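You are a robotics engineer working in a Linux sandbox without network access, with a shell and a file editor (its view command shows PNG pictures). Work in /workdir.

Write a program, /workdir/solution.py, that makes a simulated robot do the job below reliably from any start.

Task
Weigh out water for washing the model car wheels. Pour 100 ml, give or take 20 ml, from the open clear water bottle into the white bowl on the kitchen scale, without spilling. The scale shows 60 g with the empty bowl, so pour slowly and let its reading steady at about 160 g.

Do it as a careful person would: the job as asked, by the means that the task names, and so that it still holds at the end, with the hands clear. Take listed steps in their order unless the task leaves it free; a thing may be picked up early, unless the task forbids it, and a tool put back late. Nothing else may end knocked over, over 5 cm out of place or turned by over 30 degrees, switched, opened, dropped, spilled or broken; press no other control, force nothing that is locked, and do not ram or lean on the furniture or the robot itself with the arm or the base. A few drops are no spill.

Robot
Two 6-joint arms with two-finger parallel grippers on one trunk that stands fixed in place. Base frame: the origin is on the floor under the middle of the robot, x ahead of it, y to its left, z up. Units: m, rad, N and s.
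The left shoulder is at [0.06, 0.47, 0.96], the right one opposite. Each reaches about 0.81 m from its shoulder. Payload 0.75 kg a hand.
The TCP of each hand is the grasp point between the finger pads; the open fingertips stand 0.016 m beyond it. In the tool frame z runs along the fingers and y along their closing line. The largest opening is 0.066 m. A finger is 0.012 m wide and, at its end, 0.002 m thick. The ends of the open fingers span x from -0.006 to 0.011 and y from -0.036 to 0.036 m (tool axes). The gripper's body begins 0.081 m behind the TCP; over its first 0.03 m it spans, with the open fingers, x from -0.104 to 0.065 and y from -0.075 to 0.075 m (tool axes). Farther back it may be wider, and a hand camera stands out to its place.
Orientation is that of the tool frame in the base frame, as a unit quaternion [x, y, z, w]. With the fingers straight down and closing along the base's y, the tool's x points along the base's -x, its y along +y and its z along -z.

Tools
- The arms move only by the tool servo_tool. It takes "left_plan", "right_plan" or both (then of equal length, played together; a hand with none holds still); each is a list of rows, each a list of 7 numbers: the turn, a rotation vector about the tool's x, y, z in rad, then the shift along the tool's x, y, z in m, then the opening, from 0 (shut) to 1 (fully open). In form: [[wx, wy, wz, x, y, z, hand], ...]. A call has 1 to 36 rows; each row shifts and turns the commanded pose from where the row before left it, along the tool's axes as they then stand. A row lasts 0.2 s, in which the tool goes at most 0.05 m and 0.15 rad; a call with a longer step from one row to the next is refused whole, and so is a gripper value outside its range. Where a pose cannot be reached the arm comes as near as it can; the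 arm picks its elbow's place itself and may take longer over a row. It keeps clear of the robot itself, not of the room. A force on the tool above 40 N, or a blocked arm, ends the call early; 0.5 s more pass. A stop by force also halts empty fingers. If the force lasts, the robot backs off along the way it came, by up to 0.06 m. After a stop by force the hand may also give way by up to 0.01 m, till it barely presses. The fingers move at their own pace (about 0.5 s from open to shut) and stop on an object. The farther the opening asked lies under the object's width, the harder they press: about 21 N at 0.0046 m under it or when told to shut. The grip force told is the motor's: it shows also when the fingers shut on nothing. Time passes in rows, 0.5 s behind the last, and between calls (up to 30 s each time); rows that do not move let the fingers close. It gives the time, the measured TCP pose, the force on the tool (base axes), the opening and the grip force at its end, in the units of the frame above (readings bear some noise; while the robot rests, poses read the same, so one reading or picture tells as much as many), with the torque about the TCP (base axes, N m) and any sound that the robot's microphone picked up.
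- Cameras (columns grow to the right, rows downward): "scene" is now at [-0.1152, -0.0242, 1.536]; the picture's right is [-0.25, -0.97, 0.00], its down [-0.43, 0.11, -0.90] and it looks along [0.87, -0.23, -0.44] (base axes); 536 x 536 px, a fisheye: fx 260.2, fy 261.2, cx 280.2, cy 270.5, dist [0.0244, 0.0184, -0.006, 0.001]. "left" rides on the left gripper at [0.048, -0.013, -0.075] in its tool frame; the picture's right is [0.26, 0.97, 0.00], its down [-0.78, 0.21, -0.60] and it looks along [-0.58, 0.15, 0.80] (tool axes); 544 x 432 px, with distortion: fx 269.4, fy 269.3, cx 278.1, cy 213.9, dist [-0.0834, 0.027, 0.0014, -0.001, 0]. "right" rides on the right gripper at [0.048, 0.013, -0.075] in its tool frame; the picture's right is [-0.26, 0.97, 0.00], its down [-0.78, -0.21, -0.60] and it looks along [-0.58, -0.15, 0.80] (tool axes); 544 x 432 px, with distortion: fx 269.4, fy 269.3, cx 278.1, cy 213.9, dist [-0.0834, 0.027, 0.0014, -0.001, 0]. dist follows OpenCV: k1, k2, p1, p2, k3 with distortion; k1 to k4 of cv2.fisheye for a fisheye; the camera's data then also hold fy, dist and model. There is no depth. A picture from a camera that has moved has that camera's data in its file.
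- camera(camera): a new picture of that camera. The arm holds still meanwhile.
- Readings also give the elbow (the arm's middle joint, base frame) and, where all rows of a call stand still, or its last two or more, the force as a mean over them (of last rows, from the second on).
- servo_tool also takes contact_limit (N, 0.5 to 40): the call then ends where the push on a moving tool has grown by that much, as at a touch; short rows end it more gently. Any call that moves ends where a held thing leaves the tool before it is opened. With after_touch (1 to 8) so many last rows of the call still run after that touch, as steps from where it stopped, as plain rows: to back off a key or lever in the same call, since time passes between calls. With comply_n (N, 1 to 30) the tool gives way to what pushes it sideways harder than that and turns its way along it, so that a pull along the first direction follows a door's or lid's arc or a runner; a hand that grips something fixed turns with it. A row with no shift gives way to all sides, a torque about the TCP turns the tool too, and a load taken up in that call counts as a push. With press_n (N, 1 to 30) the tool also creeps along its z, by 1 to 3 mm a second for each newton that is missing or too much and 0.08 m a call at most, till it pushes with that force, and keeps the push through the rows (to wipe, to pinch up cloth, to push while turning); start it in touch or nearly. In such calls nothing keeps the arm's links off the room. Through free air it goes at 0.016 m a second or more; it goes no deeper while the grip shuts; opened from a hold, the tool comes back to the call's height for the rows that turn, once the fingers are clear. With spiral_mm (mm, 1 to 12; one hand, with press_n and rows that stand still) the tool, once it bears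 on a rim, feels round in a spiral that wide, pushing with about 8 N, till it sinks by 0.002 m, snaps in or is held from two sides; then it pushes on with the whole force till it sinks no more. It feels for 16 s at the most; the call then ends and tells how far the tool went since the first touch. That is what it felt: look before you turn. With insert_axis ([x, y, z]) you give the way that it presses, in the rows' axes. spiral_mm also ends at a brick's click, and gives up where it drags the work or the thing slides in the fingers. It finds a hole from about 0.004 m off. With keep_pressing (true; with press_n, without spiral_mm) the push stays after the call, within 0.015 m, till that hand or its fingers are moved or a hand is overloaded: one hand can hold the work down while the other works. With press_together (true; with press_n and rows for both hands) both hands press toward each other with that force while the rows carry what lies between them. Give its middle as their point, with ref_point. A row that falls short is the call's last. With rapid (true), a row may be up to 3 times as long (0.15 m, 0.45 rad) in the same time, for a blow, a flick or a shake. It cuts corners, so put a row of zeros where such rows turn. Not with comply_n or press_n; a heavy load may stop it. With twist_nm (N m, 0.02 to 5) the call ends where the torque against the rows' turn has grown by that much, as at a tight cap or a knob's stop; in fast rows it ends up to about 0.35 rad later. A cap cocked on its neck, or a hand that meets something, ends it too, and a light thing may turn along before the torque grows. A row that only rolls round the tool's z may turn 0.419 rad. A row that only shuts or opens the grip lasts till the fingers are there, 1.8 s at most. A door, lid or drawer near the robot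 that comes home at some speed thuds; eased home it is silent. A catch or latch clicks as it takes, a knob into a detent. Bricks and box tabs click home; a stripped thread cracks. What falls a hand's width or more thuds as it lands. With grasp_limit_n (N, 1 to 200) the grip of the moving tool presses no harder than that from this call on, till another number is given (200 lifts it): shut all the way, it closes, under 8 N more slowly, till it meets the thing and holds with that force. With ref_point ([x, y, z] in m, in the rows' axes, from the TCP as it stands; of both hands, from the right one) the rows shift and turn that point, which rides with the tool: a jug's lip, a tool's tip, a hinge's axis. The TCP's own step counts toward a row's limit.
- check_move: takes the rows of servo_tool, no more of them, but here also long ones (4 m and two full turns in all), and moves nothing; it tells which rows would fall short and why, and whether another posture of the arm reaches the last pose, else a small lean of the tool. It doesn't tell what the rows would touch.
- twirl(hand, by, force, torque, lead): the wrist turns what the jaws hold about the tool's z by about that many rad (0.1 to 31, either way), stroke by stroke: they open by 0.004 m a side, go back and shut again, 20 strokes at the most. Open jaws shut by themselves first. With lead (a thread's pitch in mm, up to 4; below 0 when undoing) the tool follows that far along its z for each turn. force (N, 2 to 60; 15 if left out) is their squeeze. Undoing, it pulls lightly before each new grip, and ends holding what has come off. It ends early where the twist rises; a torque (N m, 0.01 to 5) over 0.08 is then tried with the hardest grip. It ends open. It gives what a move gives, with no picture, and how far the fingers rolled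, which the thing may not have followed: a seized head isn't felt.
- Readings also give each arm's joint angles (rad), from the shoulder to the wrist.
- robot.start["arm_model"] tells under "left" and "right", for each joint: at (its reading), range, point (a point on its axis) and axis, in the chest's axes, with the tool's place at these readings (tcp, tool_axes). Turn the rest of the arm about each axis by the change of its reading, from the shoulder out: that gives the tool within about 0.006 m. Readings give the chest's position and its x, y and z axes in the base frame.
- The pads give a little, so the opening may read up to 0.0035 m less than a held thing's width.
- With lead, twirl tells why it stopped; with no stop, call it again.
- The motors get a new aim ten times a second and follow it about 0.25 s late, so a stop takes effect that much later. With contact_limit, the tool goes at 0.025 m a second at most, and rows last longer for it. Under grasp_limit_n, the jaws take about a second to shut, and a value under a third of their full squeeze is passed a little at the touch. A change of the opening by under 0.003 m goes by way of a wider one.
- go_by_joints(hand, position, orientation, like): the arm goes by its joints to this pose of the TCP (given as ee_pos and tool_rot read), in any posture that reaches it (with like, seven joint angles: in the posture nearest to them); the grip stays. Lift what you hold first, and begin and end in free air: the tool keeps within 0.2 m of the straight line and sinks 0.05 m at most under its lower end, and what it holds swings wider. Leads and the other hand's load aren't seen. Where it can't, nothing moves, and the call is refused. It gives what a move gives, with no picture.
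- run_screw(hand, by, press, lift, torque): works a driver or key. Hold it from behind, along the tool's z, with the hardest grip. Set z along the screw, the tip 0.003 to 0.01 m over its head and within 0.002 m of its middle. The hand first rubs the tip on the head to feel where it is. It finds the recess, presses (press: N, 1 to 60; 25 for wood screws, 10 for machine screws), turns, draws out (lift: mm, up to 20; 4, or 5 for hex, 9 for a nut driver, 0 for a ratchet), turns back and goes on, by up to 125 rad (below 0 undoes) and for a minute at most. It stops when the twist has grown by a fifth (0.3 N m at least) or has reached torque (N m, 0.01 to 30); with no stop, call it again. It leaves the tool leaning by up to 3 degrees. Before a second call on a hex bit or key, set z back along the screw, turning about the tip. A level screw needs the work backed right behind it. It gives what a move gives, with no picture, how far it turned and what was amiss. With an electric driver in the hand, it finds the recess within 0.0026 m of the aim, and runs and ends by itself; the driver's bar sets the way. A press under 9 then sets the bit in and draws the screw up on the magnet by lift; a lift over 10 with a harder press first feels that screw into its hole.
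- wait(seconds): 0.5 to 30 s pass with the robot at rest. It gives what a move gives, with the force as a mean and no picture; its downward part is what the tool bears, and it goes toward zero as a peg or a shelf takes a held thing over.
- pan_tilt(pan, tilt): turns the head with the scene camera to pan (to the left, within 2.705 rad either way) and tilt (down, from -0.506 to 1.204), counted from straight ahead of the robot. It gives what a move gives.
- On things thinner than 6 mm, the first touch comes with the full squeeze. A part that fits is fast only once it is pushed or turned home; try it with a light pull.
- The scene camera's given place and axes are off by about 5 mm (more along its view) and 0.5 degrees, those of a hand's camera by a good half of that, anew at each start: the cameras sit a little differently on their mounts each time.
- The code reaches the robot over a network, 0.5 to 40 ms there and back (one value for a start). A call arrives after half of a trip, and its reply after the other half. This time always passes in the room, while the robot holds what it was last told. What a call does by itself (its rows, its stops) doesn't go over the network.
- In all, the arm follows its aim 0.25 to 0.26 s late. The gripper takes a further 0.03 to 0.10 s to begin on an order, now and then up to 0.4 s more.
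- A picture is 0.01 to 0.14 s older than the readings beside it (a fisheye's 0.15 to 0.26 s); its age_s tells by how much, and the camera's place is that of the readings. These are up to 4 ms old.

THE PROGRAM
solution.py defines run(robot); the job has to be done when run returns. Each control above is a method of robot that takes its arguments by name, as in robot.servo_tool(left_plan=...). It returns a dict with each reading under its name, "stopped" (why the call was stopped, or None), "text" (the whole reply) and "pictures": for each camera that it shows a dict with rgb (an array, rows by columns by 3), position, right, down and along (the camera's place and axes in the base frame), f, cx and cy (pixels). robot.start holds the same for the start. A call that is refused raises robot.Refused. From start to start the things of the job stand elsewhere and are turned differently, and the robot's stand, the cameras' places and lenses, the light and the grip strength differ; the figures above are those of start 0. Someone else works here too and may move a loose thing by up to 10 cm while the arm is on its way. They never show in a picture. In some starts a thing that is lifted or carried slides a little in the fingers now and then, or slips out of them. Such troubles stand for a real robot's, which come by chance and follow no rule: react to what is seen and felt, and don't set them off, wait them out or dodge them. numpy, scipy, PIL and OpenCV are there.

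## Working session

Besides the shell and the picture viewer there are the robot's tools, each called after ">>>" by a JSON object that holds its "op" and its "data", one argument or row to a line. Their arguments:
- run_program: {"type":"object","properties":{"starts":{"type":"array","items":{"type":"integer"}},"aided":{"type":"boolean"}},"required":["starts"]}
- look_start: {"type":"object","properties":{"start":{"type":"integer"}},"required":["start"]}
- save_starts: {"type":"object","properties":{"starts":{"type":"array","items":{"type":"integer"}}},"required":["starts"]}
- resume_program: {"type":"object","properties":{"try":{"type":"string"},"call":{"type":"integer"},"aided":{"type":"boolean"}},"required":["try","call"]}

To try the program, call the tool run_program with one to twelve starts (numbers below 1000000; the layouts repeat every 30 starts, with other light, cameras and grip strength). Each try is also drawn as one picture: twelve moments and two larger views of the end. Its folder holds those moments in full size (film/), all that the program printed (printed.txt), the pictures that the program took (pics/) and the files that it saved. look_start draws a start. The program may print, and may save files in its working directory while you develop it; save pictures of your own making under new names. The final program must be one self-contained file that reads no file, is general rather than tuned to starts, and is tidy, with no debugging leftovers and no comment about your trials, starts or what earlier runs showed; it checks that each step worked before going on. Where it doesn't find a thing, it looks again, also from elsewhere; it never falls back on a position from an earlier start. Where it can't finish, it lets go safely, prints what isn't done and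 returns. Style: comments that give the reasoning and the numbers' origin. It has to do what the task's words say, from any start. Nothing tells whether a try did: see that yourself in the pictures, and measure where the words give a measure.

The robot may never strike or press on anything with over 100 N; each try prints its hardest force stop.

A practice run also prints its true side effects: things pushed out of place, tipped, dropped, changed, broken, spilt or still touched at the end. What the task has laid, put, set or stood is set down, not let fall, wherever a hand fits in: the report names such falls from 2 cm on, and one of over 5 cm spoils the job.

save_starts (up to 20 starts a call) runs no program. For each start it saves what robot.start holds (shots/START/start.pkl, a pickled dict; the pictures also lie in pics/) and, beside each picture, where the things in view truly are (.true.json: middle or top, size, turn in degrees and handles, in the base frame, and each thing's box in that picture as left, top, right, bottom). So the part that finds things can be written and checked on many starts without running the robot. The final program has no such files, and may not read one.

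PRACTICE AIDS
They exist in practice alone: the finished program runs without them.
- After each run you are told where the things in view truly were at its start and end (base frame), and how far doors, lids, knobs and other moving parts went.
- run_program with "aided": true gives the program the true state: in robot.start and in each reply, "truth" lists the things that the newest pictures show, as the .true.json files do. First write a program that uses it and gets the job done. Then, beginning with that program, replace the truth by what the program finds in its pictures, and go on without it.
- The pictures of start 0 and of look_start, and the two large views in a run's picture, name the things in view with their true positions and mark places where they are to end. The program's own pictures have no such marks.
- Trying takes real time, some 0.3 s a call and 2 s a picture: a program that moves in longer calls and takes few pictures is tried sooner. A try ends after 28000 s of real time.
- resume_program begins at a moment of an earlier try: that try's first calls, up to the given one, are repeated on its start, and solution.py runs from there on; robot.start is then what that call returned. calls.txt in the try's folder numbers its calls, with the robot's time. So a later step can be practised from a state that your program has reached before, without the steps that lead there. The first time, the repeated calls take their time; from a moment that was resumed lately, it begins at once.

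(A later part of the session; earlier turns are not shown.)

```bash
cd /workdir/dev; sed -n 1,420p part2.py
```

```text
# -------------------------------------------------------------------- motion

class Arm:
    """One arm. Its joints stick, so it is steered by what it reads, not by what it was told."""

    def __init__(self, robot, side, readings):
        self.robot, self.side, self.readings = robot, side, readings
        self.shut = False

    @property
    def place(self):
        return np.array(self.readings[f"{self.side}_ee_pos"])

    @property
    def axes(self):
        return Rotation.from_quat(self.readings[f"{self.side}_tool_rot"]).as_matrix()

    @property
    def opening(self):
        return self.readings[f"{self.side}_opening"]

    def play(self, rows):
        for i in range(0, len(rows), 36):
            plan = [[*map(float, row), 0.0 if self.shut else 1.0] for row in rows[i:i + 36]]
            self.readings.update(self.robot.servo_tool(**{f"{self.side}_plan": plan}))
            if self.readings["stopped"]:
                break

    def grip(self, shut):
        self.shut = shut
        self.play(np.zeros((3, 6)))

    def nudge(self, shift=(0, 0, 0), rotvec=(0, 0, 0), speed=0.1):
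        """Move the aim by a shift (base axes) and a turn (tool axes, 0.3 rad/s), in rows of 0.2 s."""
        count = int(max(np.linalg.norm(shift) / speed, np.linalg.norm(rotvec) / 0.3) / 0.2) + 1
        shift, rotvec = np.divide(shift, count), np.divide(rotvec, count)
        self.play([[*rotvec, *(shift @ self.axes @ turn(k * rotvec))] for k in range(count)])

    def head_for(self, place, axes, speed=0.1):
        self.nudge(place - self.place, Rotation.from_matrix(self.axes.T @ axes).as_rotvec(), speed)

    def move_to(self, place, axes):
        """Go there, and again by what is left over, which takes up the joints' play."""
        for _ in range(4):
            if np.linalg.norm(place - self.place) < 0.005 and np.allclose(axes, self.axes, atol=0.03):
                return
            self.head_for(place, axes)
        if np.linalg.norm(place - self.place) > 0.025:
            raise Trouble(f"the {self.side} hand does not get to {place.round(3)}")

    def change_posture(self, place, axes, like):
        try:
            self.readings.update(self.robot.go_by_joints(
                hand=self.side, position=list(place), like=like,
                orientation=Rotation.from_matrix(axes).as_quat().tolist()))
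        except self.robot.Refused:
            pass  # the straight way is left
        self.move_to(place, axes)


def pose_error(sightings):
    """The turn from the right hand's read axes to its true ones.

    A sighting is the hand's (place, axes) and the bottle's (middle, axis) in the tool
    frame. The bottle stands upright, which tells the hand's tilt; and it stands
    still, so its seeming drift to the side as the hand comes nearer tells the yaw.
    """
    tilt = turn_onto(unit(sum(axes @ axis for _, axes, _, axis in sightings)), UP)
    sideways = sightings[-1][1][:, 1]
    drift = np.array([(place + tilt @ axes @ middle) @ sideways for place, axes, middle, _ in sightings])
    gaps = np.array([middle[2] for _, _, middle, _ in sightings])
    gaps -= gaps.mean()
    # Damped by (0.0007 m of noise / 0.05 rad of likely yaw) squared.
    return turn([0, 0, -(gaps @ drift) / (gaps @ gaps + 0.0002)]) @ tilt


def approach_heading(bottle, bowl):
    """As straight from the shoulder as leaves 0.012 between the hand and the bowl's rim."""
    back = np.linspace(0, 0.3, 31)[:, None]
    half_width = np.minimum(0.04 + 0.43 * back, 0.075)  # the open fingers widen to the body

    def room(heading):
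        _, left, ahead = facing(heading).T
        flanks = np.vstack([bottle - back * ahead + side * half_width * left for side in (1, -1)])
        return min(np.linalg.norm((flanks - bowl)[:, :2], axis=1).min() - RIM_R, 0.012)

    return max(heading_from_shoulder(bottle) + np.radians(sorted(range(-24, 25, 2), key=abs)), key=room)


class Job:
    """The steps of the job, and what has been found out so far.

    The bowl is kept in the coordinates of the camera that found it. The bottle's home
    is kept in the right arm's, which differ from them by `offset`.
    """

    def __init__(self, robot):
        self.robot = robot
        self.readings = dict(robot.start)
        self.left, self.right = Arm(robot, "left", self.readings), Arm(robot, "right", self.readings)
        view = View(robot.start["pictures"]["right"])
        self.camera_axes, self.camera_places = self.right.axes.T @ view.axes, []
        self.in_tool_frame(view, calibrate=True)
        self.error, self.offset = np.eye(3), np.zeros(3)
        self.lookout = self.bowl = self.heading = self.pour_heading = None
        self.home = self.home_heading = self.home_seen = None  # as the bottle was first taken
        self.held = None  # the bottle's (middle, axis) in the tool frame
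        self.held_opening = self.anchor = self.display = None
        self.grams = EMPTY_GRAMS  # the last steady reading
        self.near_bottle = False

    # ---- looking

    def look(self, camera):
        return View(self.robot.camera(camera=camera)["pictures"][camera])

    def in_tool_frame(self, view, calibrate=False):
        """A view of the right camera, told in the tool frame.

        A glint on a finger can spoil one picture's measure of the camera's place, so the
        median of several counts.
        """
        view.eye, view.axes = CAMERA_IN_RIGHT_TOOL, self.camera_axes
        place = camera_place_in_tool(view) if calibrate else None
        if place is not None:
            self.camera_places.append(place)
        view.eye = np.median(self.camera_places or [view.eye], axis=0)
        return view

    def calibrated(self):
        """Whether three pictures agree on the camera's place; sound ones do to 0.5 mm."""
        places = self.camera_places
        return len(places) > 2 and np.sum(np.abs(places - np.median(places, axis=0)).max(1) < 0.001) > 2

    def look_from_left_hand(self):
        """The left camera's view, with its pose set right by the bowl's rim."""
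        view = self.look("left")
        centre, level = self.anchor
        view.eye, view.axes = self.bowl + level @ (view.eye - centre), level @ view.axes
        return view

    def overview(self):
        """A new view from where the things were found, so that the places in it compare."""
        camera, _, place = self.lookout
        if np.linalg.norm(place - self.left.place) > 0.015:
            self.left.move_to(place, LEFT_REST[1])
        return self.look(camera)

    def get_ready(self):
        """Both hands to where the head camera sees past them, the right one held level."""
        self.left.change_posture(*LEFT_REST, like=LEFT_POSTURE)
        self.right.change_posture(*RIGHT_REST, like=RIGHT_POSTURE)

    def find_things(self):
        """Find the bowl, and give the middle of the standing bottle."""
        self.right.move_to(*RIGHT_REST)
        for lookout in LOOKOUTS:
            self.lookout = lookout
            self.robot.pan_tilt(pan=lookout[1], tilt=HEAD_TILT)
            view = self.overview()
            bowl, bottles = spot_bowl(view), spot_bottle(view)
            if bowl is not None and bottles:
                self.bowl = bowl
                return bottles[0]
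        raise Trouble("the bowl and an upright bottle are not to be seen")

    # ---- taking the bottle

    def still_there(self, bottle):
        """Only if the bottle has not moved do two cameras' places for it belong together."""
        return any(np.linalg.norm(again - bottle) < 0.012 for again in spot_bottle(self.overview()))

    def sight_bottle(self, middle, slack):
        """The bottle's (middle, axis) in the tool frame, if its middle is near this place."""
        axes = self.error @ self.right.axes
        expected = (middle - self.right.place) @ axes
        view = self.in_tool_frame(self.look("right"), calibrate=expected[2] > 0.05)
        seen = fit_bottle(view, expected, UP @ axes, slack)
        return seen if seen and np.abs(seen[0] - expected).max() < slack else None

    def first_sight(self, bottle):
        """The bottle's middle by the arm's own measure, which may be 0.07 off the head's."""
        hand = self.right
        # A little high, as the hand may hang lower than it reads; dipped, to see the whole label.
        hand.move_to(bottle - 0.18 * facing(self.heading)[:, 2] + 0.015 * UP,
                     facing(self.heading, np.radians(15)))
        self.near_bottle, self.error = True, np.eye(3)
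        seen = self.sight_bottle(bottle, 0.09)
        if seen is None or not self.still_there(bottle):
            return None
        self.error = turn_onto(hand.axes @ seen[1], UP)
        return hand.place + self.error @ hand.axes @ seen[0]

    def close_in(self, middle, gap):
        """Move the hand till the bottle's middle should lie `gap` ahead of it."""
        hand, axes = self.right, facing(self.heading)
        if gap > 0.05:
            hand.head_for(middle - gap * axes[:, 2], self.error.T @ axes)
        else:
            # This near, turns and needless changes of height would only shake the aim.
            shift = middle - gap * (self.error @ hand.axes)[:, 2] - hand.place
            shift[2] *= abs(shift[2]) > 0.004
            hand.nudge(shift, speed=0.025)

    def approach(self, bottle):
        """Bring the open fingers round the bottle; False if it does not stay where it was seen."""
        hand = self.right
        self.heading = approach_heading(bottle, self.bowl)
        middle = untouched = self.first_sight(bottle)
        if middle is None:
            return False
        sightings = []
        for gap, side_play, height_play in APPROACH:
            for tries in range(8):
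                self.close_in(middle, gap)
                # The arm's error changes with its posture, most of all as the hand comes level.
                seen = self.sight_bottle(middle, 0.015 if sightings else 0.04)
                if seen is None or not (sightings or self.still_there(bottle)):
                    return False
                if gap > 0.03:
                    sightings.append((hand.place, hand.axes, *seen))
                    self.error = pose_error(sightings)
                    untouched = hand.place + self.error @ hand.axes @ seen[0]
                middle, axis = hand.place + self.error @ hand.axes @ seen[0], self.error @ hand.axes @ seen[1]
                # A finger that drags the bottle tips it, and from 6 degrees on it would jam.
                if np.linalg.norm((middle - untouched)[:2]) > 0.007 or angle_between(axis, UP) > np.radians(3):
                    return False
                low, aside, ahead = seen[0]
                lined_up = abs(aside) < side_play * (1 + tries / 4) and abs(low) < height_play
                if lined_up and (gap > 0.1 or self.calibrated()) and (gap > 0 or ahead < 0.003):
                    break
            else:
                return False
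        return True

    def withdraw(self):
        """Open fingers straight back from the bottle, and a little upward, as the arm sags."""
        if self.near_bottle:
            back = -(self.error @ self.right.axes)[:, 2]
            self.right.nudge(0.04 * back + 0.012 * UP, speed=0.03)
            self.right.nudge(0.09 * back + 0.012 * UP)
            self.near_bottle = False

    def take_bottle(self, bottle):
        """Grip the bottle; False, with the hand clear of it again, if that has not worked."""
        if self.approach(bottle):
            self.right.grip(shut=True)
            if self.right.opening > HELD_OPENING:
                self.held = np.zeros(3), np.array([-1.0, 0, 0])
                self.see_hold()
                self.offset = self.held_middle() - bottle
                if self.home is None:
                    self.home, self.home_heading, self.home_seen = self.held_middle(), self.heading, bottle
                return True
            self.right.grip(shut=False)
        self.withdraw()
        return False

    def held_middle(self):
        return self.right.place + self.error @ self.right.axes @ self.held[0]

    def held_axis(self):
        return self.error @ self.right.axes @ self.held[1]

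    def see_hold(self):
        """See how the bottle lies in the fingers now."""
        self.held_opening = self.right.opening
        if self.held_opening < HELD_OPENING:
            # The label is out of view, but the opening tells how far up the shoulder the
            # pads are: it starts 0.043 above them and narrows by 1 mm in every 1.9.
            slide = min(0.043 + 1.9 * (0.0595 - self.held_opening), RING_H - GRIP_H)
            self.held = -slide * self.held[1], self.held[1]
            return
        view = self.in_tool_frame(self.look("right"))
        self.held = fit_bottle(view, *self.held, 0.015) or fit_bottle(view, *self.held, 0.045) or self.held

    def check_hold(self, look=True):
        """Raise Slipped if the pads have left the bottle's body, or its foot may be dragging."""
        if self.right.opening < self.held_opening - 0.003:
            raise Slipped
        if look:
            before = self.held[0]
            self.see_hold()
            if np.linalg.norm(self.held[0] - before) > 0.018:
                raise Slipped

    def fit_to_pour(self):
        """Small slides are allowed for in the aim; after larger ones the grip is in doubt."""
        (low, _, ahead), axis = self.held
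        return abs(low) < 0.018 and abs(ahead) < 0.01 and abs(axis[2]) < np.sin(np.radians(12))

    # ---- the scale

    def watch_scale(self):
        """Put the left camera where it sees both the bowl and the display."""
        self.stand_upright()
        hand = self.left
        for change in ([0, 0, 0], [-0.02, -0.02, 0.02], [-0.01, 0.03, 0.03]):
            bowl = spot_bowl(self.overview())  # it may have been moved since it was last seen
            self.bowl = self.bowl if bowl is None else bowl
            hand.move_to(self.bowl + WATCH_PLACE + change, WATCH_AXES)
            view = self.look("left")
            rim = fit_bowl(view, self.bowl)
            if rim is None or np.linalg.norm(rim[0] - self.bowl) > 0.08:  # more than the arm errs
                continue
            # The hand lies some degrees off its reading, enough for a finger to hide the
            # display or a part of the rim. So turn it about the camera, and look again.
            swing = turn_onto(unit(self.bowl - view.eye), unit(rim[0] - view.eye))
            hand.move_to(view.eye + swing @ (hand.place - view.eye), swing @ hand.axes)
            rim = fit_bowl(self.look("left"), rim[0])
            if rim is None:
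                continue
            self.anchor = rim[0], turn_onto(rim[1], UP)
            self.display = find_display(self.look_from_left_hand(), self.bowl)
            if self.display is not None:
                return
        raise Trouble("the scale's display cannot be read")

    def grams_in(self, view):
        grams, match = read_display(view, self.display)
        return grams if match > 0.75 else None  # good readings match by over 0.9

    def weigh(self):
        """Read the scale till it has stayed the same for a second."""
        before = None
        for _ in range(10):
            grams = self.grams_in(self.look_from_left_hand())
            if grams is None:
                self.watch_scale()
            elif before is None or abs(grams - before) > 1:
                self.readings.update(self.robot.wait(seconds=0.8))
            elif grams < self.grams - 5:
                raise Trouble(f"the scale shows {grams} g, where {self.grams} g should be on it")
            else:
                self.grams = grams
                return
            before = grams
        raise Trouble("the scale's reading does not steady")

    def poured(self):
        """Within a third of the tolerance, topping up would gain nothing."""
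        return self.grams > GOAL_GRAMS - TOLERANCE_GRAMS / 3

    # ---- carrying and pouring

    def carry(self, middle, axes):
        """Bring the bottle's middle to a place and the hand to these (true) axes.

        It goes in strides, each of which checks the hold and mends the height. When the
        shoulder joint changes direction, the hand would else stray by 0.025 up or down.
        """
        hand = self.right
        start, start_axes = self.held_middle(), self.error @ hand.axes
        rotvec = Rotation.from_matrix(start_axes.T @ axes).as_rotvec()
        strides = int(max(np.linalg.norm(middle - start) / 0.02, np.linalg.norm(rotvec) / 0.12)) + 1
        lag = np.zeros(3)
        for k in range(1, strides + 5):
            part = min(k / strides, 1)
            next_axes = start_axes @ turn(part * rotvec)
            place = start + part * (middle - start) - next_axes @ self.held[0]
            hand.head_for(place, self.error.T @ next_axes, speed=0.05)
            self.check_hold()
            lag += place - hand.place
            arrived = part == 1 and np.linalg.norm(middle - self.held_middle()) < 0.004
            # The joints' play explains a lag of 0.035; beyond that, something is in the way.
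            if arrived or np.linalg.norm(lag) > 0.055:
                break

    def shift_bottle(self, shift):
        """Carry it by a shift, turned as it is, unless that is within the joints' play."""
        if np.linalg.norm(shift) > 0.007:
            self.carry(self.held_middle() + shift, self.error @ self.right.axes)

    def aloft(self, place):
        return at_height(place, self.home[2] + LIFT)

    def lift(self):
        self.shift_bottle(self.aloft(self.held_middle()) - self.held_middle())

    def short_of_bowl(self, distance, heading):
        """The place at carrying height that lies so far to the right of the bowl's middle."""
        return self.aloft(self.bowl + self.offset - distance * facing(heading)[:, 1])

    def beside_bowl(self, heading):
        """The place for the bottle's middle from which it tips to the left into the bowl."""
        return self.short_of_bowl(BOTTLE_H - GRIP_H + MOUTH_SHORT, heading)

    def bring_to_bowl(self):
        # Turned to the right of the arm's line, so that the bottle's foot swings out
        # towards the table's front edge and not into what stands at the back.
        self.pour_heading = heading_from_shoulder(self.beside_bowl(self.heading)) - np.radians(12)
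        place = self.beside_bowl(self.pour_heading)
        self.lift()
        self.carry(place, facing(self.pour_heading))
        if np.linalg.norm(place - self.held_middle()) > 0.015:
            raise Trouble("the arm does not get the bottle to the bowl")

    def tilt(self):
        """How far the hand is rolled to the left, towards the bowl."""
        axes = self.error @ self.right.axes
        return np.arctan2(-axes[2, 1], -axes[2, 0])

    def tipped(self):
        return self.held is not None and self.tilt() > np.radians(10)

    def roll_to(self, tilt):
        """Roll the wrist alone, which leaves the other joints where they have settled."""
        self.right.nudge(rotvec=[0, 0, self.tilt() - tilt])

    def mouth_miss(self, view, slack):
        """How far the left camera sees the mouth beside its reckoned place, or None if unseen."""
        reckoned = self.held_middle() + (RING_H - GRIP_H) * self.held_axis() - self.offset
        ring = fit_ring(view, reckoned, self.held_axis(), slack)
        if ring is None:
            return None
        # Depth comes from the ring's size alone and may be 0.015 off, so it counts half.
        miss, ray = ring - reckoned, unit(reckoned - view.eye)
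        return at_height(miss - 0.5 * (miss @ ray) * ray, 0)
```

```bash
cd /workdir/dev; sed -n 420,560p part2.py; cat dbg.py
```

```text
        return at_height(miss - 0.5 * (miss @ ray) * ray, 0)

    def aim_mouth(self):
        """With the bottle tipped too little to pour, get the mouth over the bowl and see that it is."""
        self.roll_to(DRY_TILT)
        self.check_hold()
        for _ in range(4):
            level = self.error @ self.right.axes @ turn([0, 0, self.tilt() - np.pi / 2])
            mouth = self.right.place + level @ (self.held[0] + (BOTTLE_H - GRIP_H) * self.held[1])
            self.shift_bottle(self.short_of_bowl(MOUTH_SHORT, self.pour_heading) - mouth)
            miss = self.mouth_miss(self.look_from_left_hand(), 0.05)
            # The reckoning and this check are each good to 0.01, and the bowl has 0.04 to
            # spare; so the reckoning stands where glare hides the ring.
            if miss is None or np.linalg.norm(miss) < 0.018:
                return
            self.offset -= miss
        raise Trouble("the mouth does not come over the bowl")

    def pour_a_while(self):
        """Tip in small steps, no faster than the scale follows; tip back at the goal or in doubt."""
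        log = []
        while True:
            view = self.look_from_left_hand()
            grams, miss = self.grams_in(view), self.mouth_miss(view, 0.03)
            if grams is None or (log and grams < log[-1][1] - 5):
                break
            if miss is not None and np.linalg.norm(miss) > 0.03:
                break
            log.append((self.readings["t"], grams))
            then, earlier = log[max(len(log) - 3, 0)]
            flow = (grams - earlier) / max(log[-1][0] - then, 0.5)
            if grams + 0.5 * flow >= GOAL_GRAMS:  # half a second passes till the flow stops
                break
            if self.tilt() > MAX_TILT:
                raise Trouble("no more water comes out of the bottle")
            # Near level, one degree more lets out 19 ml within some 2 s.
            if grams <= log[0][1] + 1:
                step = 3 if self.tilt() < np.radians(76) else 0.7
            else:
                step = 0.35 if flow < np.clip((GOAL_GRAMS - grams) / 5, 1.5, 5) else 0
            self.right.nudge(rotvec=[0, 0, -np.radians(step)])
            self.check_hold(look=False)
        self.roll_to(DRY_TILT)
        self.check_hold()

    def pour(self):
        """Pour till the scale is steady near the goal, or the grip is in doubt."""
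        self.watch_scale()
        for _ in range(8):
            self.weigh()
            if not self.poured() and not self.tipped():
                self.bring_to_bowl()
            if self.poured() or not self.fit_to_pour():
                return
            self.aim_mouth()
            self.pour_a_while()
        raise Trouble("the pouring was broken off again and again")

    # ---- putting the bottle back

    def stand_upright(self):
        """Roll a tipped bottle back, from where its foot clears the bowl and the scale."""
        if self.tipped():
            if self.tilt() > DRY_TILT + np.radians(3):
                self.roll_to(DRY_TILT)
            middle = self.right.place + facing(self.pour_heading) @ self.held[0]
            self.shift_bottle(self.beside_bowl(self.pour_heading) - middle)
            self.roll_to(0)
            self.check_hold()

    def put_back(self):
        """Stand the held bottle where it was taken, turned as it was."""
        self.stand_upright()
        self.lift()
        # At the height at which it was taken, the table bears the bottle again; 2 mm make sure.
        for place in (self.aloft(self.home), self.home - 0.002 * UP):
            axes = facing(self.home_heading)
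            self.carry(place, turn_onto(axes @ self.held[1], UP) @ axes)

    def bottle_stands(self):
        """Upright, and lower than the arm's sag could still hold it off the table."""
        return self.held_middle()[2] < self.home[2] + SAG and self.held_axis()[2] > np.cos(np.radians(15))

    def let_go(self):
        """Open the hand, but only once the bottle stands on the table or is gone from it."""
        for _ in range(4):
            if self.right.opening < 2 * MOUTH_R - 0.004:
                break
            self.see_hold()
            if self.bottle_stands():
                break
            try:
                self.put_back()
            except Slipped:
                pass
        self.right.grip(shut=False)
        self.held = None
        self.withdraw()

    # ---- the whole job

    def do(self):
        """Take, pour, put back; and again from the start for whatever a slip has left undone."""
        self.get_ready()
        for _ in range(10):
            bottle = self.find_things()
            if self.poured() and np.linalg.norm(bottle - self.home_seen) < 0.03:
                return
            if self.take_bottle(bottle):
                try:
                    if not self.poured():
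                        self.pour()
                    self.put_back()
                except Slipped:
                    pass
                self.let_go()
        raise Trouble("the bottle could not be taken and held")

    def clear_away(self):
        """Leave the bottle standing and both hands clear, wherever the job has got to."""
        if self.held is not None:
            self.let_go()
        self.withdraw()
        self.right.move_to(*RIGHT_REST)
        self.left.move_to(*LEFT_REST)


def run(robot):
    job = Job(robot)
    for step in (job.do, job.clear_away):
        try:
            step()
        except (Trouble, robot.Refused) as trouble:
            print(f"Not done: {trouble}.")
    verdict = "as asked" if abs(job.grams - GOAL_GRAMS) <= TOLERANCE_GRAMS else "which is not as asked"
    print(f"By the scale, {job.grams - EMPTY_GRAMS} ml are in the bowl, {verdict}.")


# ======================= DEBUG TAIL =======================
import pickle, io
np.set_printoptions(precision=1, suppress=True, linewidth=220)
_LOG = []; _T = {}; _OUT = io.StringIO()
def _p(*a): print(*a, file=_OUT)
class _Proxy:
    def __init__(s, robot): s.r = robot; s.start = robot.start; s.Refused = robot.Refused; s.rec('start', robot.start, {})
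    def rec(s, tag, r, kw):
        for t in r.get('truth', []):
            n = t['name']
            if n in _T and n not in ('white-spoked wheel',) and np.linalg.norm(np.subtract(t['centre'], _T[n]['centre'])) > (0.03 if n == 'water bottle' else 0.002) and (n != 'water bottle' or _T.get('open', 1) > 0.062):
                _p('MOVED', len(_LOG), n, _T[n]['centre'], t['centre'])
            _T[n] = t
        if 'right_opening' in r: _T['open'] = r['right_opening']
        q = {k: v for k, v in r.items() if k not in ('pictures', 'arm_model')}
        q['pictures'] = {c: {k: v for k, v in p.items() if k != 'rgb'} for c, p in r.get('pictures', {}).items()}
        _LOG.append((tag, kw, q))
        if r.get('stopped'): _p('STOPPED', len(_LOG) - 1, tag, r['stopped'])
        if 'heard' in r.get('text', '').lower() or 'sound' in r.get('text', '').lower() or 'thud' in r.get('text', '').lower(): _p('SOUND', len(_LOG) - 1, [l for l in r['text'].splitlines() if any(w in l.lower() for w in ('heard', 'sound', 'thud'))])
        return r
    def __getattr__(s, n):
        return lambda **kw: s.rec(n, getattr(s.r, n)(**kw), kw)
def _tb():
    return np.array(_T['water bottle']['centre']) * 1000 if 'water bottle' in _T else None
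def _yaw(): return _T['water bottle'].get('yaw') if 'water bottle' in _T else None
def _wrap(name, show):
    f = getattr(Job, name)
    def g(self, *a, **k):
        out = None
        try:
            out = f(self, *a, **k); return out
        except BaseException as e:
            out = repr(e); raise
        finally:
            try:
                t = show(self, out) if not isinstance(out, str) else [out]
                if t: _p(f'{len(_LOG)-1:3d} t={self.readings["t"]:5.1f} {name}', *t)
            except Exception as e: _p(name, 'dbg', repr(e))
    setattr(Job, name, g)
_wrap('approach', lambda s, o: [o, 'camera y', (np.array(s.camera_places) - CAMERA_IN_RIGHT_TOOL)[:, 1] * 1000])
_wrap('find_things', lambda s, o: [s.lookout[:2], o * 1000, 'true', _tb(), _yaw(), 'bowl', s.bowl * 1000])
_wrap('sight_bottle', lambda s, o: [o and o[0] * 1000, o and np.degrees(o[1][1:]), _tb(), _yaw()])
_wrap('still_there', lambda s, o: [] if o else [o])
_wrap('take_bottle', lambda s, o: [o, 'heading', np.degrees(s.heading).round(), 'err', np.degrees(Rotation.from_matrix(s.error).as_rotvec()), 'offset', s.offset * 1000, 'held', s.held and s.held[0] * 1000, 'true', _tb(), _yaw()])
_wrap('carry', lambda s, o: [s.held[0] * 1000, np.degrees(s.held[1][1:]), 'open', s.right.opening, 'mid', (s.held_middle() - s.offset) * 1000, 'true', _tb(), 'F', np.array(s.readings['right_contact_force'])])
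_wrap('watch_scale', lambda s, o: [s.bowl * 1000, (s.anchor[0] - s.bowl) * 1000, np.degrees(Rotation.from_matrix(s.anchor[1]).as_rotvec()), (s.display[:2] - s.bowl[:2]) * 1000, s.display[3:] * 100])
_M = []
def _miss(s, o):
    _M.append(None if o is None else o[:2] * 1000)
    if len(_M) > 1 and s.tilt() > DRY_TILT + 0.03: return []
    if 'wash bowl' not in _T: return [np.degrees(s.tilt()).round(), _M[-1]]
    true = _tb() - 6.5 * s.held_axis() - at_height(np.array(_T['wash bowl']['centre']), RIM_Z) * 1000
    return [np.degrees(s.tilt()).round(), _M[-1], 'true miss', true - (s.held_middle() - s.offset - s.bowl) * 1000]
_wrap('mouth_miss', _miss)
_wrap('let_go', lambda s, o: [_tb(), _yaw()])
_gi = Job.grams_in; _G = []
def _g(s, v):
    o = _gi(s, v); _G.append(f'{np.degrees(s.tilt()):.1f}:{o}'); return o
Job.grams_in = _g
def _flush(s, o):
    t = ' '.join(_G); _G.clear(); m = np.array([x for x in _M if x is not None] or [[np.nan] * 2]); n = len(_M); _M.clear()
    return [t, '| ring', len(m), 'of', n, m.min(0), m.max(0)]
_wrap('weigh', lambda s, o: [s.grams])
_wrap('pour_a_while', _flush)
_sh = Job.see_hold
def _s(s):
    b = s.held; _sh(s)
    if s.held is b or np.linalg.norm(s.held[0] - b[0]) > 0.004 or angle_between(s.held[1], b[1]) > 0.06:
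        _p('   ', len(_LOG) - 1, 'hold', 'UNSEEN' if s.held is b else '', b[0] * 1000, '->', s.held[0] * 1000, np.degrees(s.held[1][1:]), 'open', s.right.opening, 'tilt', np.degrees(s.tilt()).round(), 'true', _tb())
Job.see_hold = _s
_run = run
def run(robot):
    try: _run(_Proxy(robot))
    finally:
        pickle.dump(_LOG, open('log2.pkl', 'wb')); open('debug.txt', 'w').write(_OUT.getvalue())
```

>>> {"op": "run_program", "data": {
  "starts": [307,308,310,313,315,316,317,318],
  "aided": true
}}

```text
start 307: the program ran to its end; ended at 126 s after 181 calls; force stops 0; side effects: none; picture: runs/014_start307/film.png
truly, at the start (base frame, m): water bottle middle [0.663, -0.148, 0.906], turned -177.0 degrees; wash bowl middle [0.619, 0.011, 0.849], turned -135.0 degrees; kitchen scale tare button middle [0.585, -0.101, 0.819], slid to -0.0 (shut 0.0, open 0.002); kitchen scale middle [0.607, -0.001, 0.809], turned -45.0 degrees
truly, at the end (base frame, m): water bottle middle [0.664, -0.15, 0.906], turned -179.0 degrees; wash bowl middle [0.619, 0.011, 0.849], turned -135.0 degrees; kitchen scale tare button middle [0.585, -0.101, 0.819], slid to -0.0 (shut 0.0, open 0.002); kitchen scale middle [0.607, -0.001, 0.809], turned -45.0 degrees; soldering station heat dial middle [0.826, -0.15, 0.887], turned to 0.0 degrees (shut 0.0, open 270.0)
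truly, parts that move: kitchen scale tare button slides from 0 (shut) to 2 (open) mm: -0 at the start, -0 to -0 on the way, -0 at the end; soldering station heat dial turns from 0 (shut) to 270 (open) degrees: 0 at the start, 0 to 0 on the way, 0 at the end
By the scale, 98 ml are in the bowl, as asked.

start 308: the program ran to its end; ended at 117 s after 161 calls; force stops 0; side effects: none; picture: runs/014_start308/film.png
truly, at the start (base frame, m): water bottle middle [0.617, -0.151, 0.906], turned -114.0 degrees; wash bowl middle [0.584, 0.047, 0.849], turned -135.0 degrees; kitchen scale middle [0.571, 0.034, 0.809], turned -45.0 degrees
truly, at the end (base frame, m): water bottle middle [0.617, -0.153, 0.906], turned -114.0 degrees; wash bowl middle [0.584, 0.047, 0.849], turned -135.0 degrees; kitchen scale tare button middle [0.549, -0.066, 0.819], slid to -0.0 (shut 0.0, open 0.002); kitchen scale middle [0.571, 0.034, 0.809], turned -45.0 degrees; soldering station heat dial middle [0.791, -0.115, 0.887], turned to 0.0 degrees (shut 0.0, open 270.0)
truly, parts that move: soldering station heat dial turns from 0 (shut) to 270 (open) degrees: 0 at the start, 0 to 0 on the way, 0 at the end; kitchen scale tare button slides from 0 (shut) to 2 (open) mm: -0 at the start, -0 to -0 on the way, -0 at the end
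By the scale, 96 ml are in the bowl, as asked.

start 310: the program ran to its end; ended at 124 s after 164 calls; force stops 0; side effects: none; picture: runs/014_start310/film.png
truly, at the start (base frame, m): water bottle middle [0.617, -0.192, 0.906], turned -45.0 degrees; wash bowl middle [0.549, 0.011, 0.849], turned -135.0 degrees; kitchen scale middle [0.536, -0.001, 0.809], turned -45.0 degrees
truly, at the end (base frame, m): water bottle middle [0.617, -0.193, 0.906], turned -45.0 degrees; wash bowl middle [0.549, 0.011, 0.849], turned -135.0 degrees; kitchen scale tare button middle [0.514, -0.101, 0.819], slid to -0.0 (shut 0.0, open 0.002); soldering station heat dial middle [0.755, -0.15, 0.887], turned to 0.0 degrees (shut 0.0, open 270.0); kitchen scale middle [0.536, -0.001, 0.809], turned -45.0 degrees; soldering station middle [0.791, -0.157, 0.84], turned -45.0 degrees; lid middle [0.813, -0.389, 0.806], turned -135.0 degrees
truly, parts that move: soldering station heat dial turns from 0 (shut) to 270 (open) degrees: 0 at the start, 0 to 0 on the way, 0 at the end; top sideboard drawer slides from 0 (shut) to 308 (open) mm: 0 at the start, 0 to 0 on the way, 0 at the end; kitchen scale tare button slides from 0 (shut) to 2 (open) mm: -0 at the start, -0 to -0 on the way, -0 at the end
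By the scale, 95 ml are in the bowl, as asked.

start 313: the program ran to its end; ended at 129 s after 175 calls; force stops 0; side effects: none; picture: runs/014_start313/film.png
truly, at the start (base frame, m): water bottle middle [0.593, -0.146, 0.906], turned -125.0 degrees; wash bowl middle [0.584, 0.047, 0.849], turned -135.0 degrees; kitchen scale tare button middle [0.549, -0.066, 0.819], slid to -0.0 (shut 0.0, open 0.002); kitchen scale middle [0.571, 0.034, 0.809], turned -45.0 degrees
truly, at the end (base frame, m): water bottle middle [0.594, -0.145, 0.906], turned -123.0 degrees; wash bowl middle [0.584, 0.047, 0.849], turned -135.0 degrees; kitchen scale tare button middle [0.549, -0.066, 0.819], slid to -0.0 (shut 0.0, open 0.002); kitchen scale middle [0.571, 0.034, 0.809], turned -45.0 degrees
truly, parts that move: kitchen scale tare button slides from 0 (shut) to 2 (open) mm: -0 at the start, -0 to -0 on the way, -0 at the end; soldering station heat dial turns from 0 (shut) to 270 (open) degrees: 0 at the start, 0 to 0 on the way, 0 at the end
By the scale, 95 ml are in the bowl, as asked.

start 315: the program ran to its end; ended at 124 s after 167 calls; force stops 0; side effects: none; picture: runs/014_start315/film.png
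truly, at the start (base frame, m): water bottle middle [0.612, -0.166, 0.906], turned 55.0 degrees; wash bowl middle [0.584, 0.047, 0.849], turned -135.0 degrees; kitchen scale middle [0.571, 0.034, 0.809], turned -45.0 degrees
truly, at the end (base frame, m): water bottle middle [0.609, -0.17, 0.906], turned 40.0 degrees; wash bowl middle [0.584, 0.047, 0.849], turned -135.0 degrees; kitchen scale tare button middle [0.549, -0.066, 0.819], slid to -0.0 (shut 0.0, open 0.002); kitchen scale middle [0.571, 0.034, 0.809], turned -45.0 degrees; soldering station heat dial middle [0.791, -0.115, 0.887], turned to 0.0 degrees (shut 0.0, open 270.0)
truly, parts that move: kitchen scale tare button slides from 0 (shut) to 2 (open) mm: -0 at the start, -0 to -0 on the way, -0 at the end; soldering station heat dial turns from 0 (shut) to 270 (open) degrees: 0 at the start, 0 to 0 on the way, 0 at the end
By the scale, 95 ml are in the bowl, as asked.

start 316: the program ran to its end; ended at 118 s after 159 calls; force stops 0; side effects: none; picture: runs/014_start316/film.png
truly, at the start (base frame, m): water bottle middle [0.602, -0.144, 0.906], turned -81.0 degrees; wash bowl middle [0.584, 0.047, 0.849], turned -135.0 degrees; kitchen scale middle [0.571, 0.034, 0.809], turned -45.0 degrees
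truly, at the end (base frame, m): water bottle middle [0.603, -0.145, 0.906], turned -82.0 degrees; wash bowl middle [0.584, 0.047, 0.849], turned -135.0 degrees; kitchen scale tare button middle [0.549, -0.066, 0.819], slid to -0.0 (shut 0.0, open 0.002); kitchen scale middle [0.571, 0.034, 0.809], turned -45.0 degrees; soldering station heat dial middle [0.791, -0.115, 0.887], turned to 0.0 degrees (shut 0.0, open 270.0)
truly, parts that move: soldering station heat dial turns from 0 (shut) to 270 (open) degrees: 0 at the start, 0 to 0 on the way, 0 at the end; kitchen scale tare button slides from 0 (shut) to 2 (open) mm: -0 at the start, -0 to -0 on the way, -0 at the end
By the scale, 96 ml are in the bowl, as asked.

start 317: the program ran to its end; ended at 124 s after 167 calls; force stops 0; side effects: none; picture: runs/014_start317/film.png
truly, at the start (base frame, m): water bottle middle [0.633, -0.115, 0.906], turned -43.0 degrees; wash bowl middle [0.584, 0.047, 0.849], turned -135.0 degrees; kitchen scale tare button middle [0.549, -0.066, 0.819], slid to -0.0 (shut 0.0, open 0.002); kitchen scale middle [0.571, 0.034, 0.809], turned -45.0 degrees
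truly, at the end (base frame, m): water bottle middle [0.634, -0.115, 0.906], turned -44.0 degrees; wash bowl middle [0.584, 0.047, 0.849], turned -135.0 degrees; kitchen scale tare button middle [0.549, -0.066, 0.819], slid to -0.0 (shut 0.0, open 0.002); soldering iron cord middle [0.735, -0.21, 0.808]; kitchen scale middle [0.571, 0.034, 0.809], turned -45.0 degrees; soldering station heat dial middle [0.791, -0.115, 0.887], turned to 0.0 degrees (shut 0.0, open 270.0)
truly, parts that move: kitchen scale tare button slides from 0 (shut) to 2 (open) mm: -0 at the start, -0 to -0 on the way, -0 at the end; soldering station heat dial turns from 0 (shut) to 270 (open) degrees: 0 at the start, 0 to 0 on the way, 0 at the end
By the scale, 95 ml are in the bowl, as asked.

start 318: the program ran to its end; ended at 126 s after 176 calls; force stops 0; side effects: none; picture: runs/014_start318/film.png
truly, at the start (base frame, m): water bottle middle [0.66, -0.085, 0.906], turned -113.0 degrees; wash bowl middle [0.619, 0.082, 0.849], turned -135.0 degrees; kitchen scale tare button middle [0.585, -0.03, 0.819], slid to -0.0 (shut 0.0, open 0.002); kitchen scale middle [0.607, 0.069, 0.809], turned -45.0 degrees
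truly, at the end (base frame, m): water bottle middle [0.661, -0.086, 0.906], turned -114.0 degrees; wash bowl middle [0.619, 0.082, 0.849], turned -135.0 degrees; kitchen scale tare button middle [0.585, -0.03, 0.819], slid to -0.0 (shut 0.0, open 0.002); kitchen scale middle [0.607, 0.069, 0.809], turned -45.0 degrees; soldering iron cord middle [0.77, -0.175, 0.808]
truly, parts that move: kitchen scale tare button slides from 0 (shut) to 2 (open) mm: -0 at the start, -0 to -0 on the way, -0 at the end; soldering station heat dial turns from 0 (shut) to 270 (open) degrees: 0 at the start, 0 to 0 on the way, 0 at the end
By the scale, 101 ml are in the bowl, as asked.
```

```bash
cd /workdir/runs; for s in 307 315 318; do echo == $s; cat 014_start$s/debug.txt | cut -c1-330; done; grep -l MOVED */debug.txt
```

```text
== 307
  6 t=  6.7 find_things ('scene', 0.0) [ 675.1 -153.   900. ] true [ 663. -148.  906.] -177.0 bowl [627.5  10.8 879. ]
  9 t= 11.7 sight_bottle [-35.  -17.7 163.6] [  1.5 -16.4] [ 663. -148.  906.] -177.0
 12 t= 15.2 sight_bottle [ -4.5  -6.8 108.8] [ 0.5 -0.4] [ 663. -148.  906.] -177.0
 15 t= 17.5 sight_bottle [ 1.1  4.7 62.1] [-0.2  0.6] [ 663. -148.  906.] -177.0
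 17 t= 18.9 sight_bottle [-1.1  2.6 58.6] [-0.6 -0. ] [ 663. -148.  906.] -177.0
 19 t= 21.1 sight_bottle [ 0.5  1.  37. ] [-0.6  0.1] [ 663. -148.  906.] -177.0
 21 t= 22.9 sight_bottle [-0.1 -0.7 25.2] [-0.6  0.3] [ 663. -148.  906.] -177.0
 23 t= 24.2 sight_bottle [-0.2 -0.8 24.4] [-0.7  0.3] [ 663. -148.  906.] -177.0
 25 t= 25.5 sight_bottle [-0.1 -0.8 24.3] [-0.7  0.3] [ 663. -148.  906.] -177.0
 27 t= 27.1 sight_bottle [ 0.1 -0.9 12.7] [-0.8  0.4] [ 663. -148.  906.] -177.0
 29 t= 28.4 sight_bottle [ 0.5 -0.3 11.4] [-0.8  0.5] [ 663. -148.  906.] -177.0
 31 t= 30.1 sight_bottle [0.2 0.9 0.5] [-0.7  0.4] [ 663. -148.  906.] -177.0
 31 t= 30.1 approach True camera y [4.9 5.  4.9 4.9 4.9]
 33 t= 31.8 take_bottle True heading 27.0 err [1.2 1.8 3.9] offset [ -6.1 -16.9   3.7] held [-0.3 -0.   0.8] true [ 663. -148.  907.] -178.0
 41 t= 37.8 watch_scale [628.7  11.9 879. ] [ 1.8 -7.  -3.9] [ 4. -0.  0.] [-74.5 -76.1] [-4.   0.3  3.9]
 44 t= 40.3 weigh 60
 50 t= 44.5 carry [-0.3 -0.1  0.5] [-0.4 -1.9] open 0.0588 mid [ 676.1 -154.9  934.7] true [ 664. -150.  941.] F [ 19.    8.6 -13.6]
 58 t= 50.5 carry [-0.2 -0.1  0.5] [-0.5 -1.8] open 0.0588 mid [ 668.7 -117.2  934.7] true [ 657. -112.  944.] F [-9.7 -6.8  3.5]
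 61 t= 55.6 mouth_miss 68.0 [-7.   4.6] true miss [-1.6  4.7  3.2]
 62 t= 55.6 mouth_miss 68.0 [-7.2  4.7] true miss [-1.6  4.7  3.2]
152 t= 94.8 pour_a_while 0.2:60 0.2:60 67.6:60 70.5:60 73.7:60 76.5:60 77.4:60 78.1:60 78.6:60 79.4:60 80.0:60 80.8:60 81.9:60 82.2:60 83.0:60 83.5:60 84.3:60 85.0:60 85.6:60 86.4:64 87.2:72 87.2:81 87.2:87 87.2:92 87.1:96 87.1:99 87.2:101 87.6:104 88.2:107 88.5:113 88.5:118 88.5:122 88.5:125 88.8:129 89.1:132 89.4:137 89.4:141 
155 t= 96.8 weigh 158
161 t=100.3 carry [-0.1  0.1  0.4] [-0.4 -1.9] open 0.0587 mid [ 667.7 -117.2  932.7] true [ 655. -107.  939.] F [ 17.9  12.2 -11. ]
167 t=108.4 carry [-0.4 -0.2  0.5] [-0.3 -1.9] open 0.0587 mid [ 675.7 -153.   937.7] true [ 663. -149.  944.] F [ 17.2   9.8 -13. ]
171 t=111.9 carry [-0.4 -0.2  0.5] [-0.3 -1.4] open 0.0583 mid [ 675.9 -155.   900.1] true [ 664. -150.  907.] F [-14.3  -9.3   8.3]
175 t=118.1 let_go [ 664. -150.  906.] -179.0
181 t=125.7 find_things ('scene', 0.0) [ 675.3 -153.4  900. ] true [ 664. -150.  906.] -179.0 bowl [629.8  12.  879. ]
== 315
  6 t=  6.9 find_things ('scene', 0.0) [ 609.6 -146.7  900. ] true [ 612. -166.  906.] 55.0 bowl [579.6  62.5 879. ]
  9 t= 11.9 sight_bottle [-23.9 -32.  170.5] [ -1.4 -15. ] [ 612. -166.  906.] 55.0
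 12 t= 15.6 sight_bottle [ -2.   -0.9 109.7] [-0.1  0.3] [ 612. -166.  906.] 55.0
 15 t= 18.1 sight_bottle [ 2.2  2.8 62.2] [0.1 0.9] [ 612. -166.  906.] 55.0
 17 t= 20.4 sight_bottle [-0.5  0.1 37.5] [-0.   0.3] [ 612. -166.  906.] 55.0
 19 t= 22.2 sight_bottle [-0.8  0.  24.7] [-0.1  0.4] [ 612. -166.  906.] 55.0
 21 t= 24.0 sight_bottle [-1.1  0.3 11.3] [-0.1  0.5] [ 612. -166.  906.] 55.0
 23 t= 25.7 sight_bottle [-1.9  0.1 -0.7] [-0.5  0.8] [ 612. -166.  906.] 55.0
 23 t= 25.7 approach True camera y [-2. -2. -2. -2.]
 25 t= 27.7 take_bottle True heading 30.0 err [-0.9 -1.5  1.2] offset [  8.5 -26.   -3. ] held [-2.9 -0.4 -0.4] true [ 612. -166.  907.] 55.0
 32 t= 33.1 watch_scale [579.3  61.9 879. ] [  1.4 -20.1 -15.4] [ 4.  -2.3  0. ] [-76.3 -73.5] [-5.3 -0.  -0.8]
 35 t= 35.4 weigh 60
 41 t= 39.9 carry [-2.6 -0.3 -0.9] [-0.2 -2. ] open 0.0584 mid [ 608.7 -147.4  931.9] true [ 611. -167.  939.] F [  3.    0.2 -12.8]
 51 t= 47.8 carry [-2.6 -0.3 -0.9] [-0.2 -1.9] open 0.0584 mid [628.2 -64.3 935. ] true [632. -86. 942.] F [-16.3 -13.3   3.2]
 54 t= 52.9 mouth_miss 67.0 [-1.8 -8.2] true miss [-0.2 -8.2  0.5]
 55 t= 52.9 mouth_miss 67.0 [-2.1 -8. ] true miss [-0.2 -8.2  0.5]
137 t= 91.0 pour_a_while -0.0:60 -0.1:60 67.3:60 70.3:60 73.2:60 76.2:60 76.8:60 77.9:60 78.7:60 79.4:60 79.9:60 80.5:60 81.3:60 81.8:60 82.4:60 83.6:60 84.2:60 85.0:60 85.3:63 85.7:72 85.8:79 85.8:83 85.8:86 86.0:89 86.3:93 87.2:97 87.6:104 87.6:110 87.6:115 87.6:120 87.6:124 87.6:127 88.2:130 88.4:134 88.9:139 88.9:144 88.9:14
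140 t= 93.0 weigh 155
152 t=105.4 carry [-2.6 -0.4 -1. ] [-0.2 -2. ] open 0.0582 mid [ 609.9 -146.1  934.8] true [ 613. -165.  942.] F [ 15.7   8.4 -13.6]
158 t=110.3 carry [-2.6 -0.3 -1. ] [-0.2 -1.8] open 0.0582 mid [ 611.1 -148.   900.2] true [ 614. -167.  907.] F [-13.5  -8.4   6.8]
162 t=117.3 let_go [ 609. -170.  906.] 40.0
167 t=123.8 find_things ('scene', 0.0) [ 605.4 -148.8  900. ] true [ 609. -170.  906.] 40.0 bowl [578.8  61.9 879. ]
== 318
  6 t=  7.0 find_things ('scene', 0.0) [666.3 -76.3 900. ] true [660. -85. 906.] -113.0 bowl [626.2  91.4 879. ]
  9 t= 12.3 sight_bottle [-27.4 -12.1 164.4] [  1.6 -15.4] [660. -85. 906.] -113.0
 12 t= 15.9 sight_bottle [ -3.7  -7.4 109.7] [ 0.9 -0.5] [660. -85. 906.] -113.0
 15 t= 18.1 sight_bottle [ 2.5  2.4 59.4] [-0.4  1.3] [660. -85. 906.] -113.0
 17 t= 20.3 sight_bottle [ 0.8  3.2 37.8] [-0.5  0.8] [660. -85. 906.] -113.0
 19 t= 21.6 sight_bottle [ 1.  -0.1 37.2] [-0.5  0.9] [660. -85. 906.] -113.0
 21 t= 23.4 sight_bottle [ 0.  -0.4 26.1] [-0.7  0.8] [660. -85. 906.] -113.0
 23 t= 25.1 sight_bottle [-0.9 -0.2 11.8] [-0.6  0.6] [660. -85. 906.] -113.0
 25 t= 26.7 sight_bottle [-0.9  0.   0.5] [-0.7  0.8] [660. -85. 906.] -113.0
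 25 t= 26.7 approach True camera y [1.8 1.8 1.8 1.8]
 27 t= 28.6 take_bottle True heading 33.0 err [1.4 0.8 1. ] offset [ -3.7 -15.2  -0.6] held [-1.7  0.1  1.6] true [660. -85. 907.] -114.0
 36 t= 35.3 watch_scale [624.6  86.6 879. ] [  5.8 -20.3   7.9] [4.4 3.3 0. ] [-78.8 -71.8] [-6.   0.2 -1.8]
 39 t= 37.5 weigh 60
 45 t= 42.1 carry [-1.5  0.1  1.2] [-0.2 -1.9] open 0.059 mid [665.9 -76.2 933.8] true [660. -85. 940.] F [ 21.6  13.3 -13.1]
 57 t= 50.6 carry [-1.4  0.1  1.1] [-0.2 -1.9] open 0.059 mid [675.  -38.9 929.9] true [670. -49. 937.] F [-14.1  -9.3   0.4]
 60 t= 55.7 mouth_miss 67.0 [-5.6 -7.1] true miss [ 1.  -5.4  1.8]
 61 t= 55.7 mouth_miss 67.0 [-5.8 -7. ] true miss [ 1.  -5.4  1.8]
151 t= 96.5 pour_a_while 0.4:60 0.4:60 67.3:60 70.1:60 73.5:60 76.3:60 76.9:60 78.0:60 78.4:60 78.9:60 80.1:60 80.4:60 81.6:60 82.3:60 82.9:60 83.5:60 84.2:60 84.8:60 85.8:60 86.4:65 86.4:74 86.5:79 86.5:84 86.5:86 87.0:89 87.2:94 87.9:99 87.9:105 87.9:110 87.9:114 87.9:117 87.9:120 88.7:123 88.7:127 89.4:132 89.4:139 89.4:144 8
154 t= 98.3 weigh 161
160 t=106.2 carry [-1.5  0.1  1.1] [-0.2 -1.9] open 0.0587 mid [666.4 -76.1 934.3] true [661. -85. 941.] F [ 18.9  13.1 -11.8]
166 t=111.1 carry [-1.5  0.1  1.1] [-0.2 -2. ] open 0.0587 mid [667.  -77.3 900.3] true [661. -86. 907.] F [-16.   -9.8   5. ]
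170 t=117.7 let_go [661. -86. 906.] -114.0
176 t=125.5 find_things ('scene', 0.0) [665.8 -76.9 900. ] true [661. -86. 906.] -114.0 bowl [628.3  92.5 879. ]
012_start269/debug.txt
```

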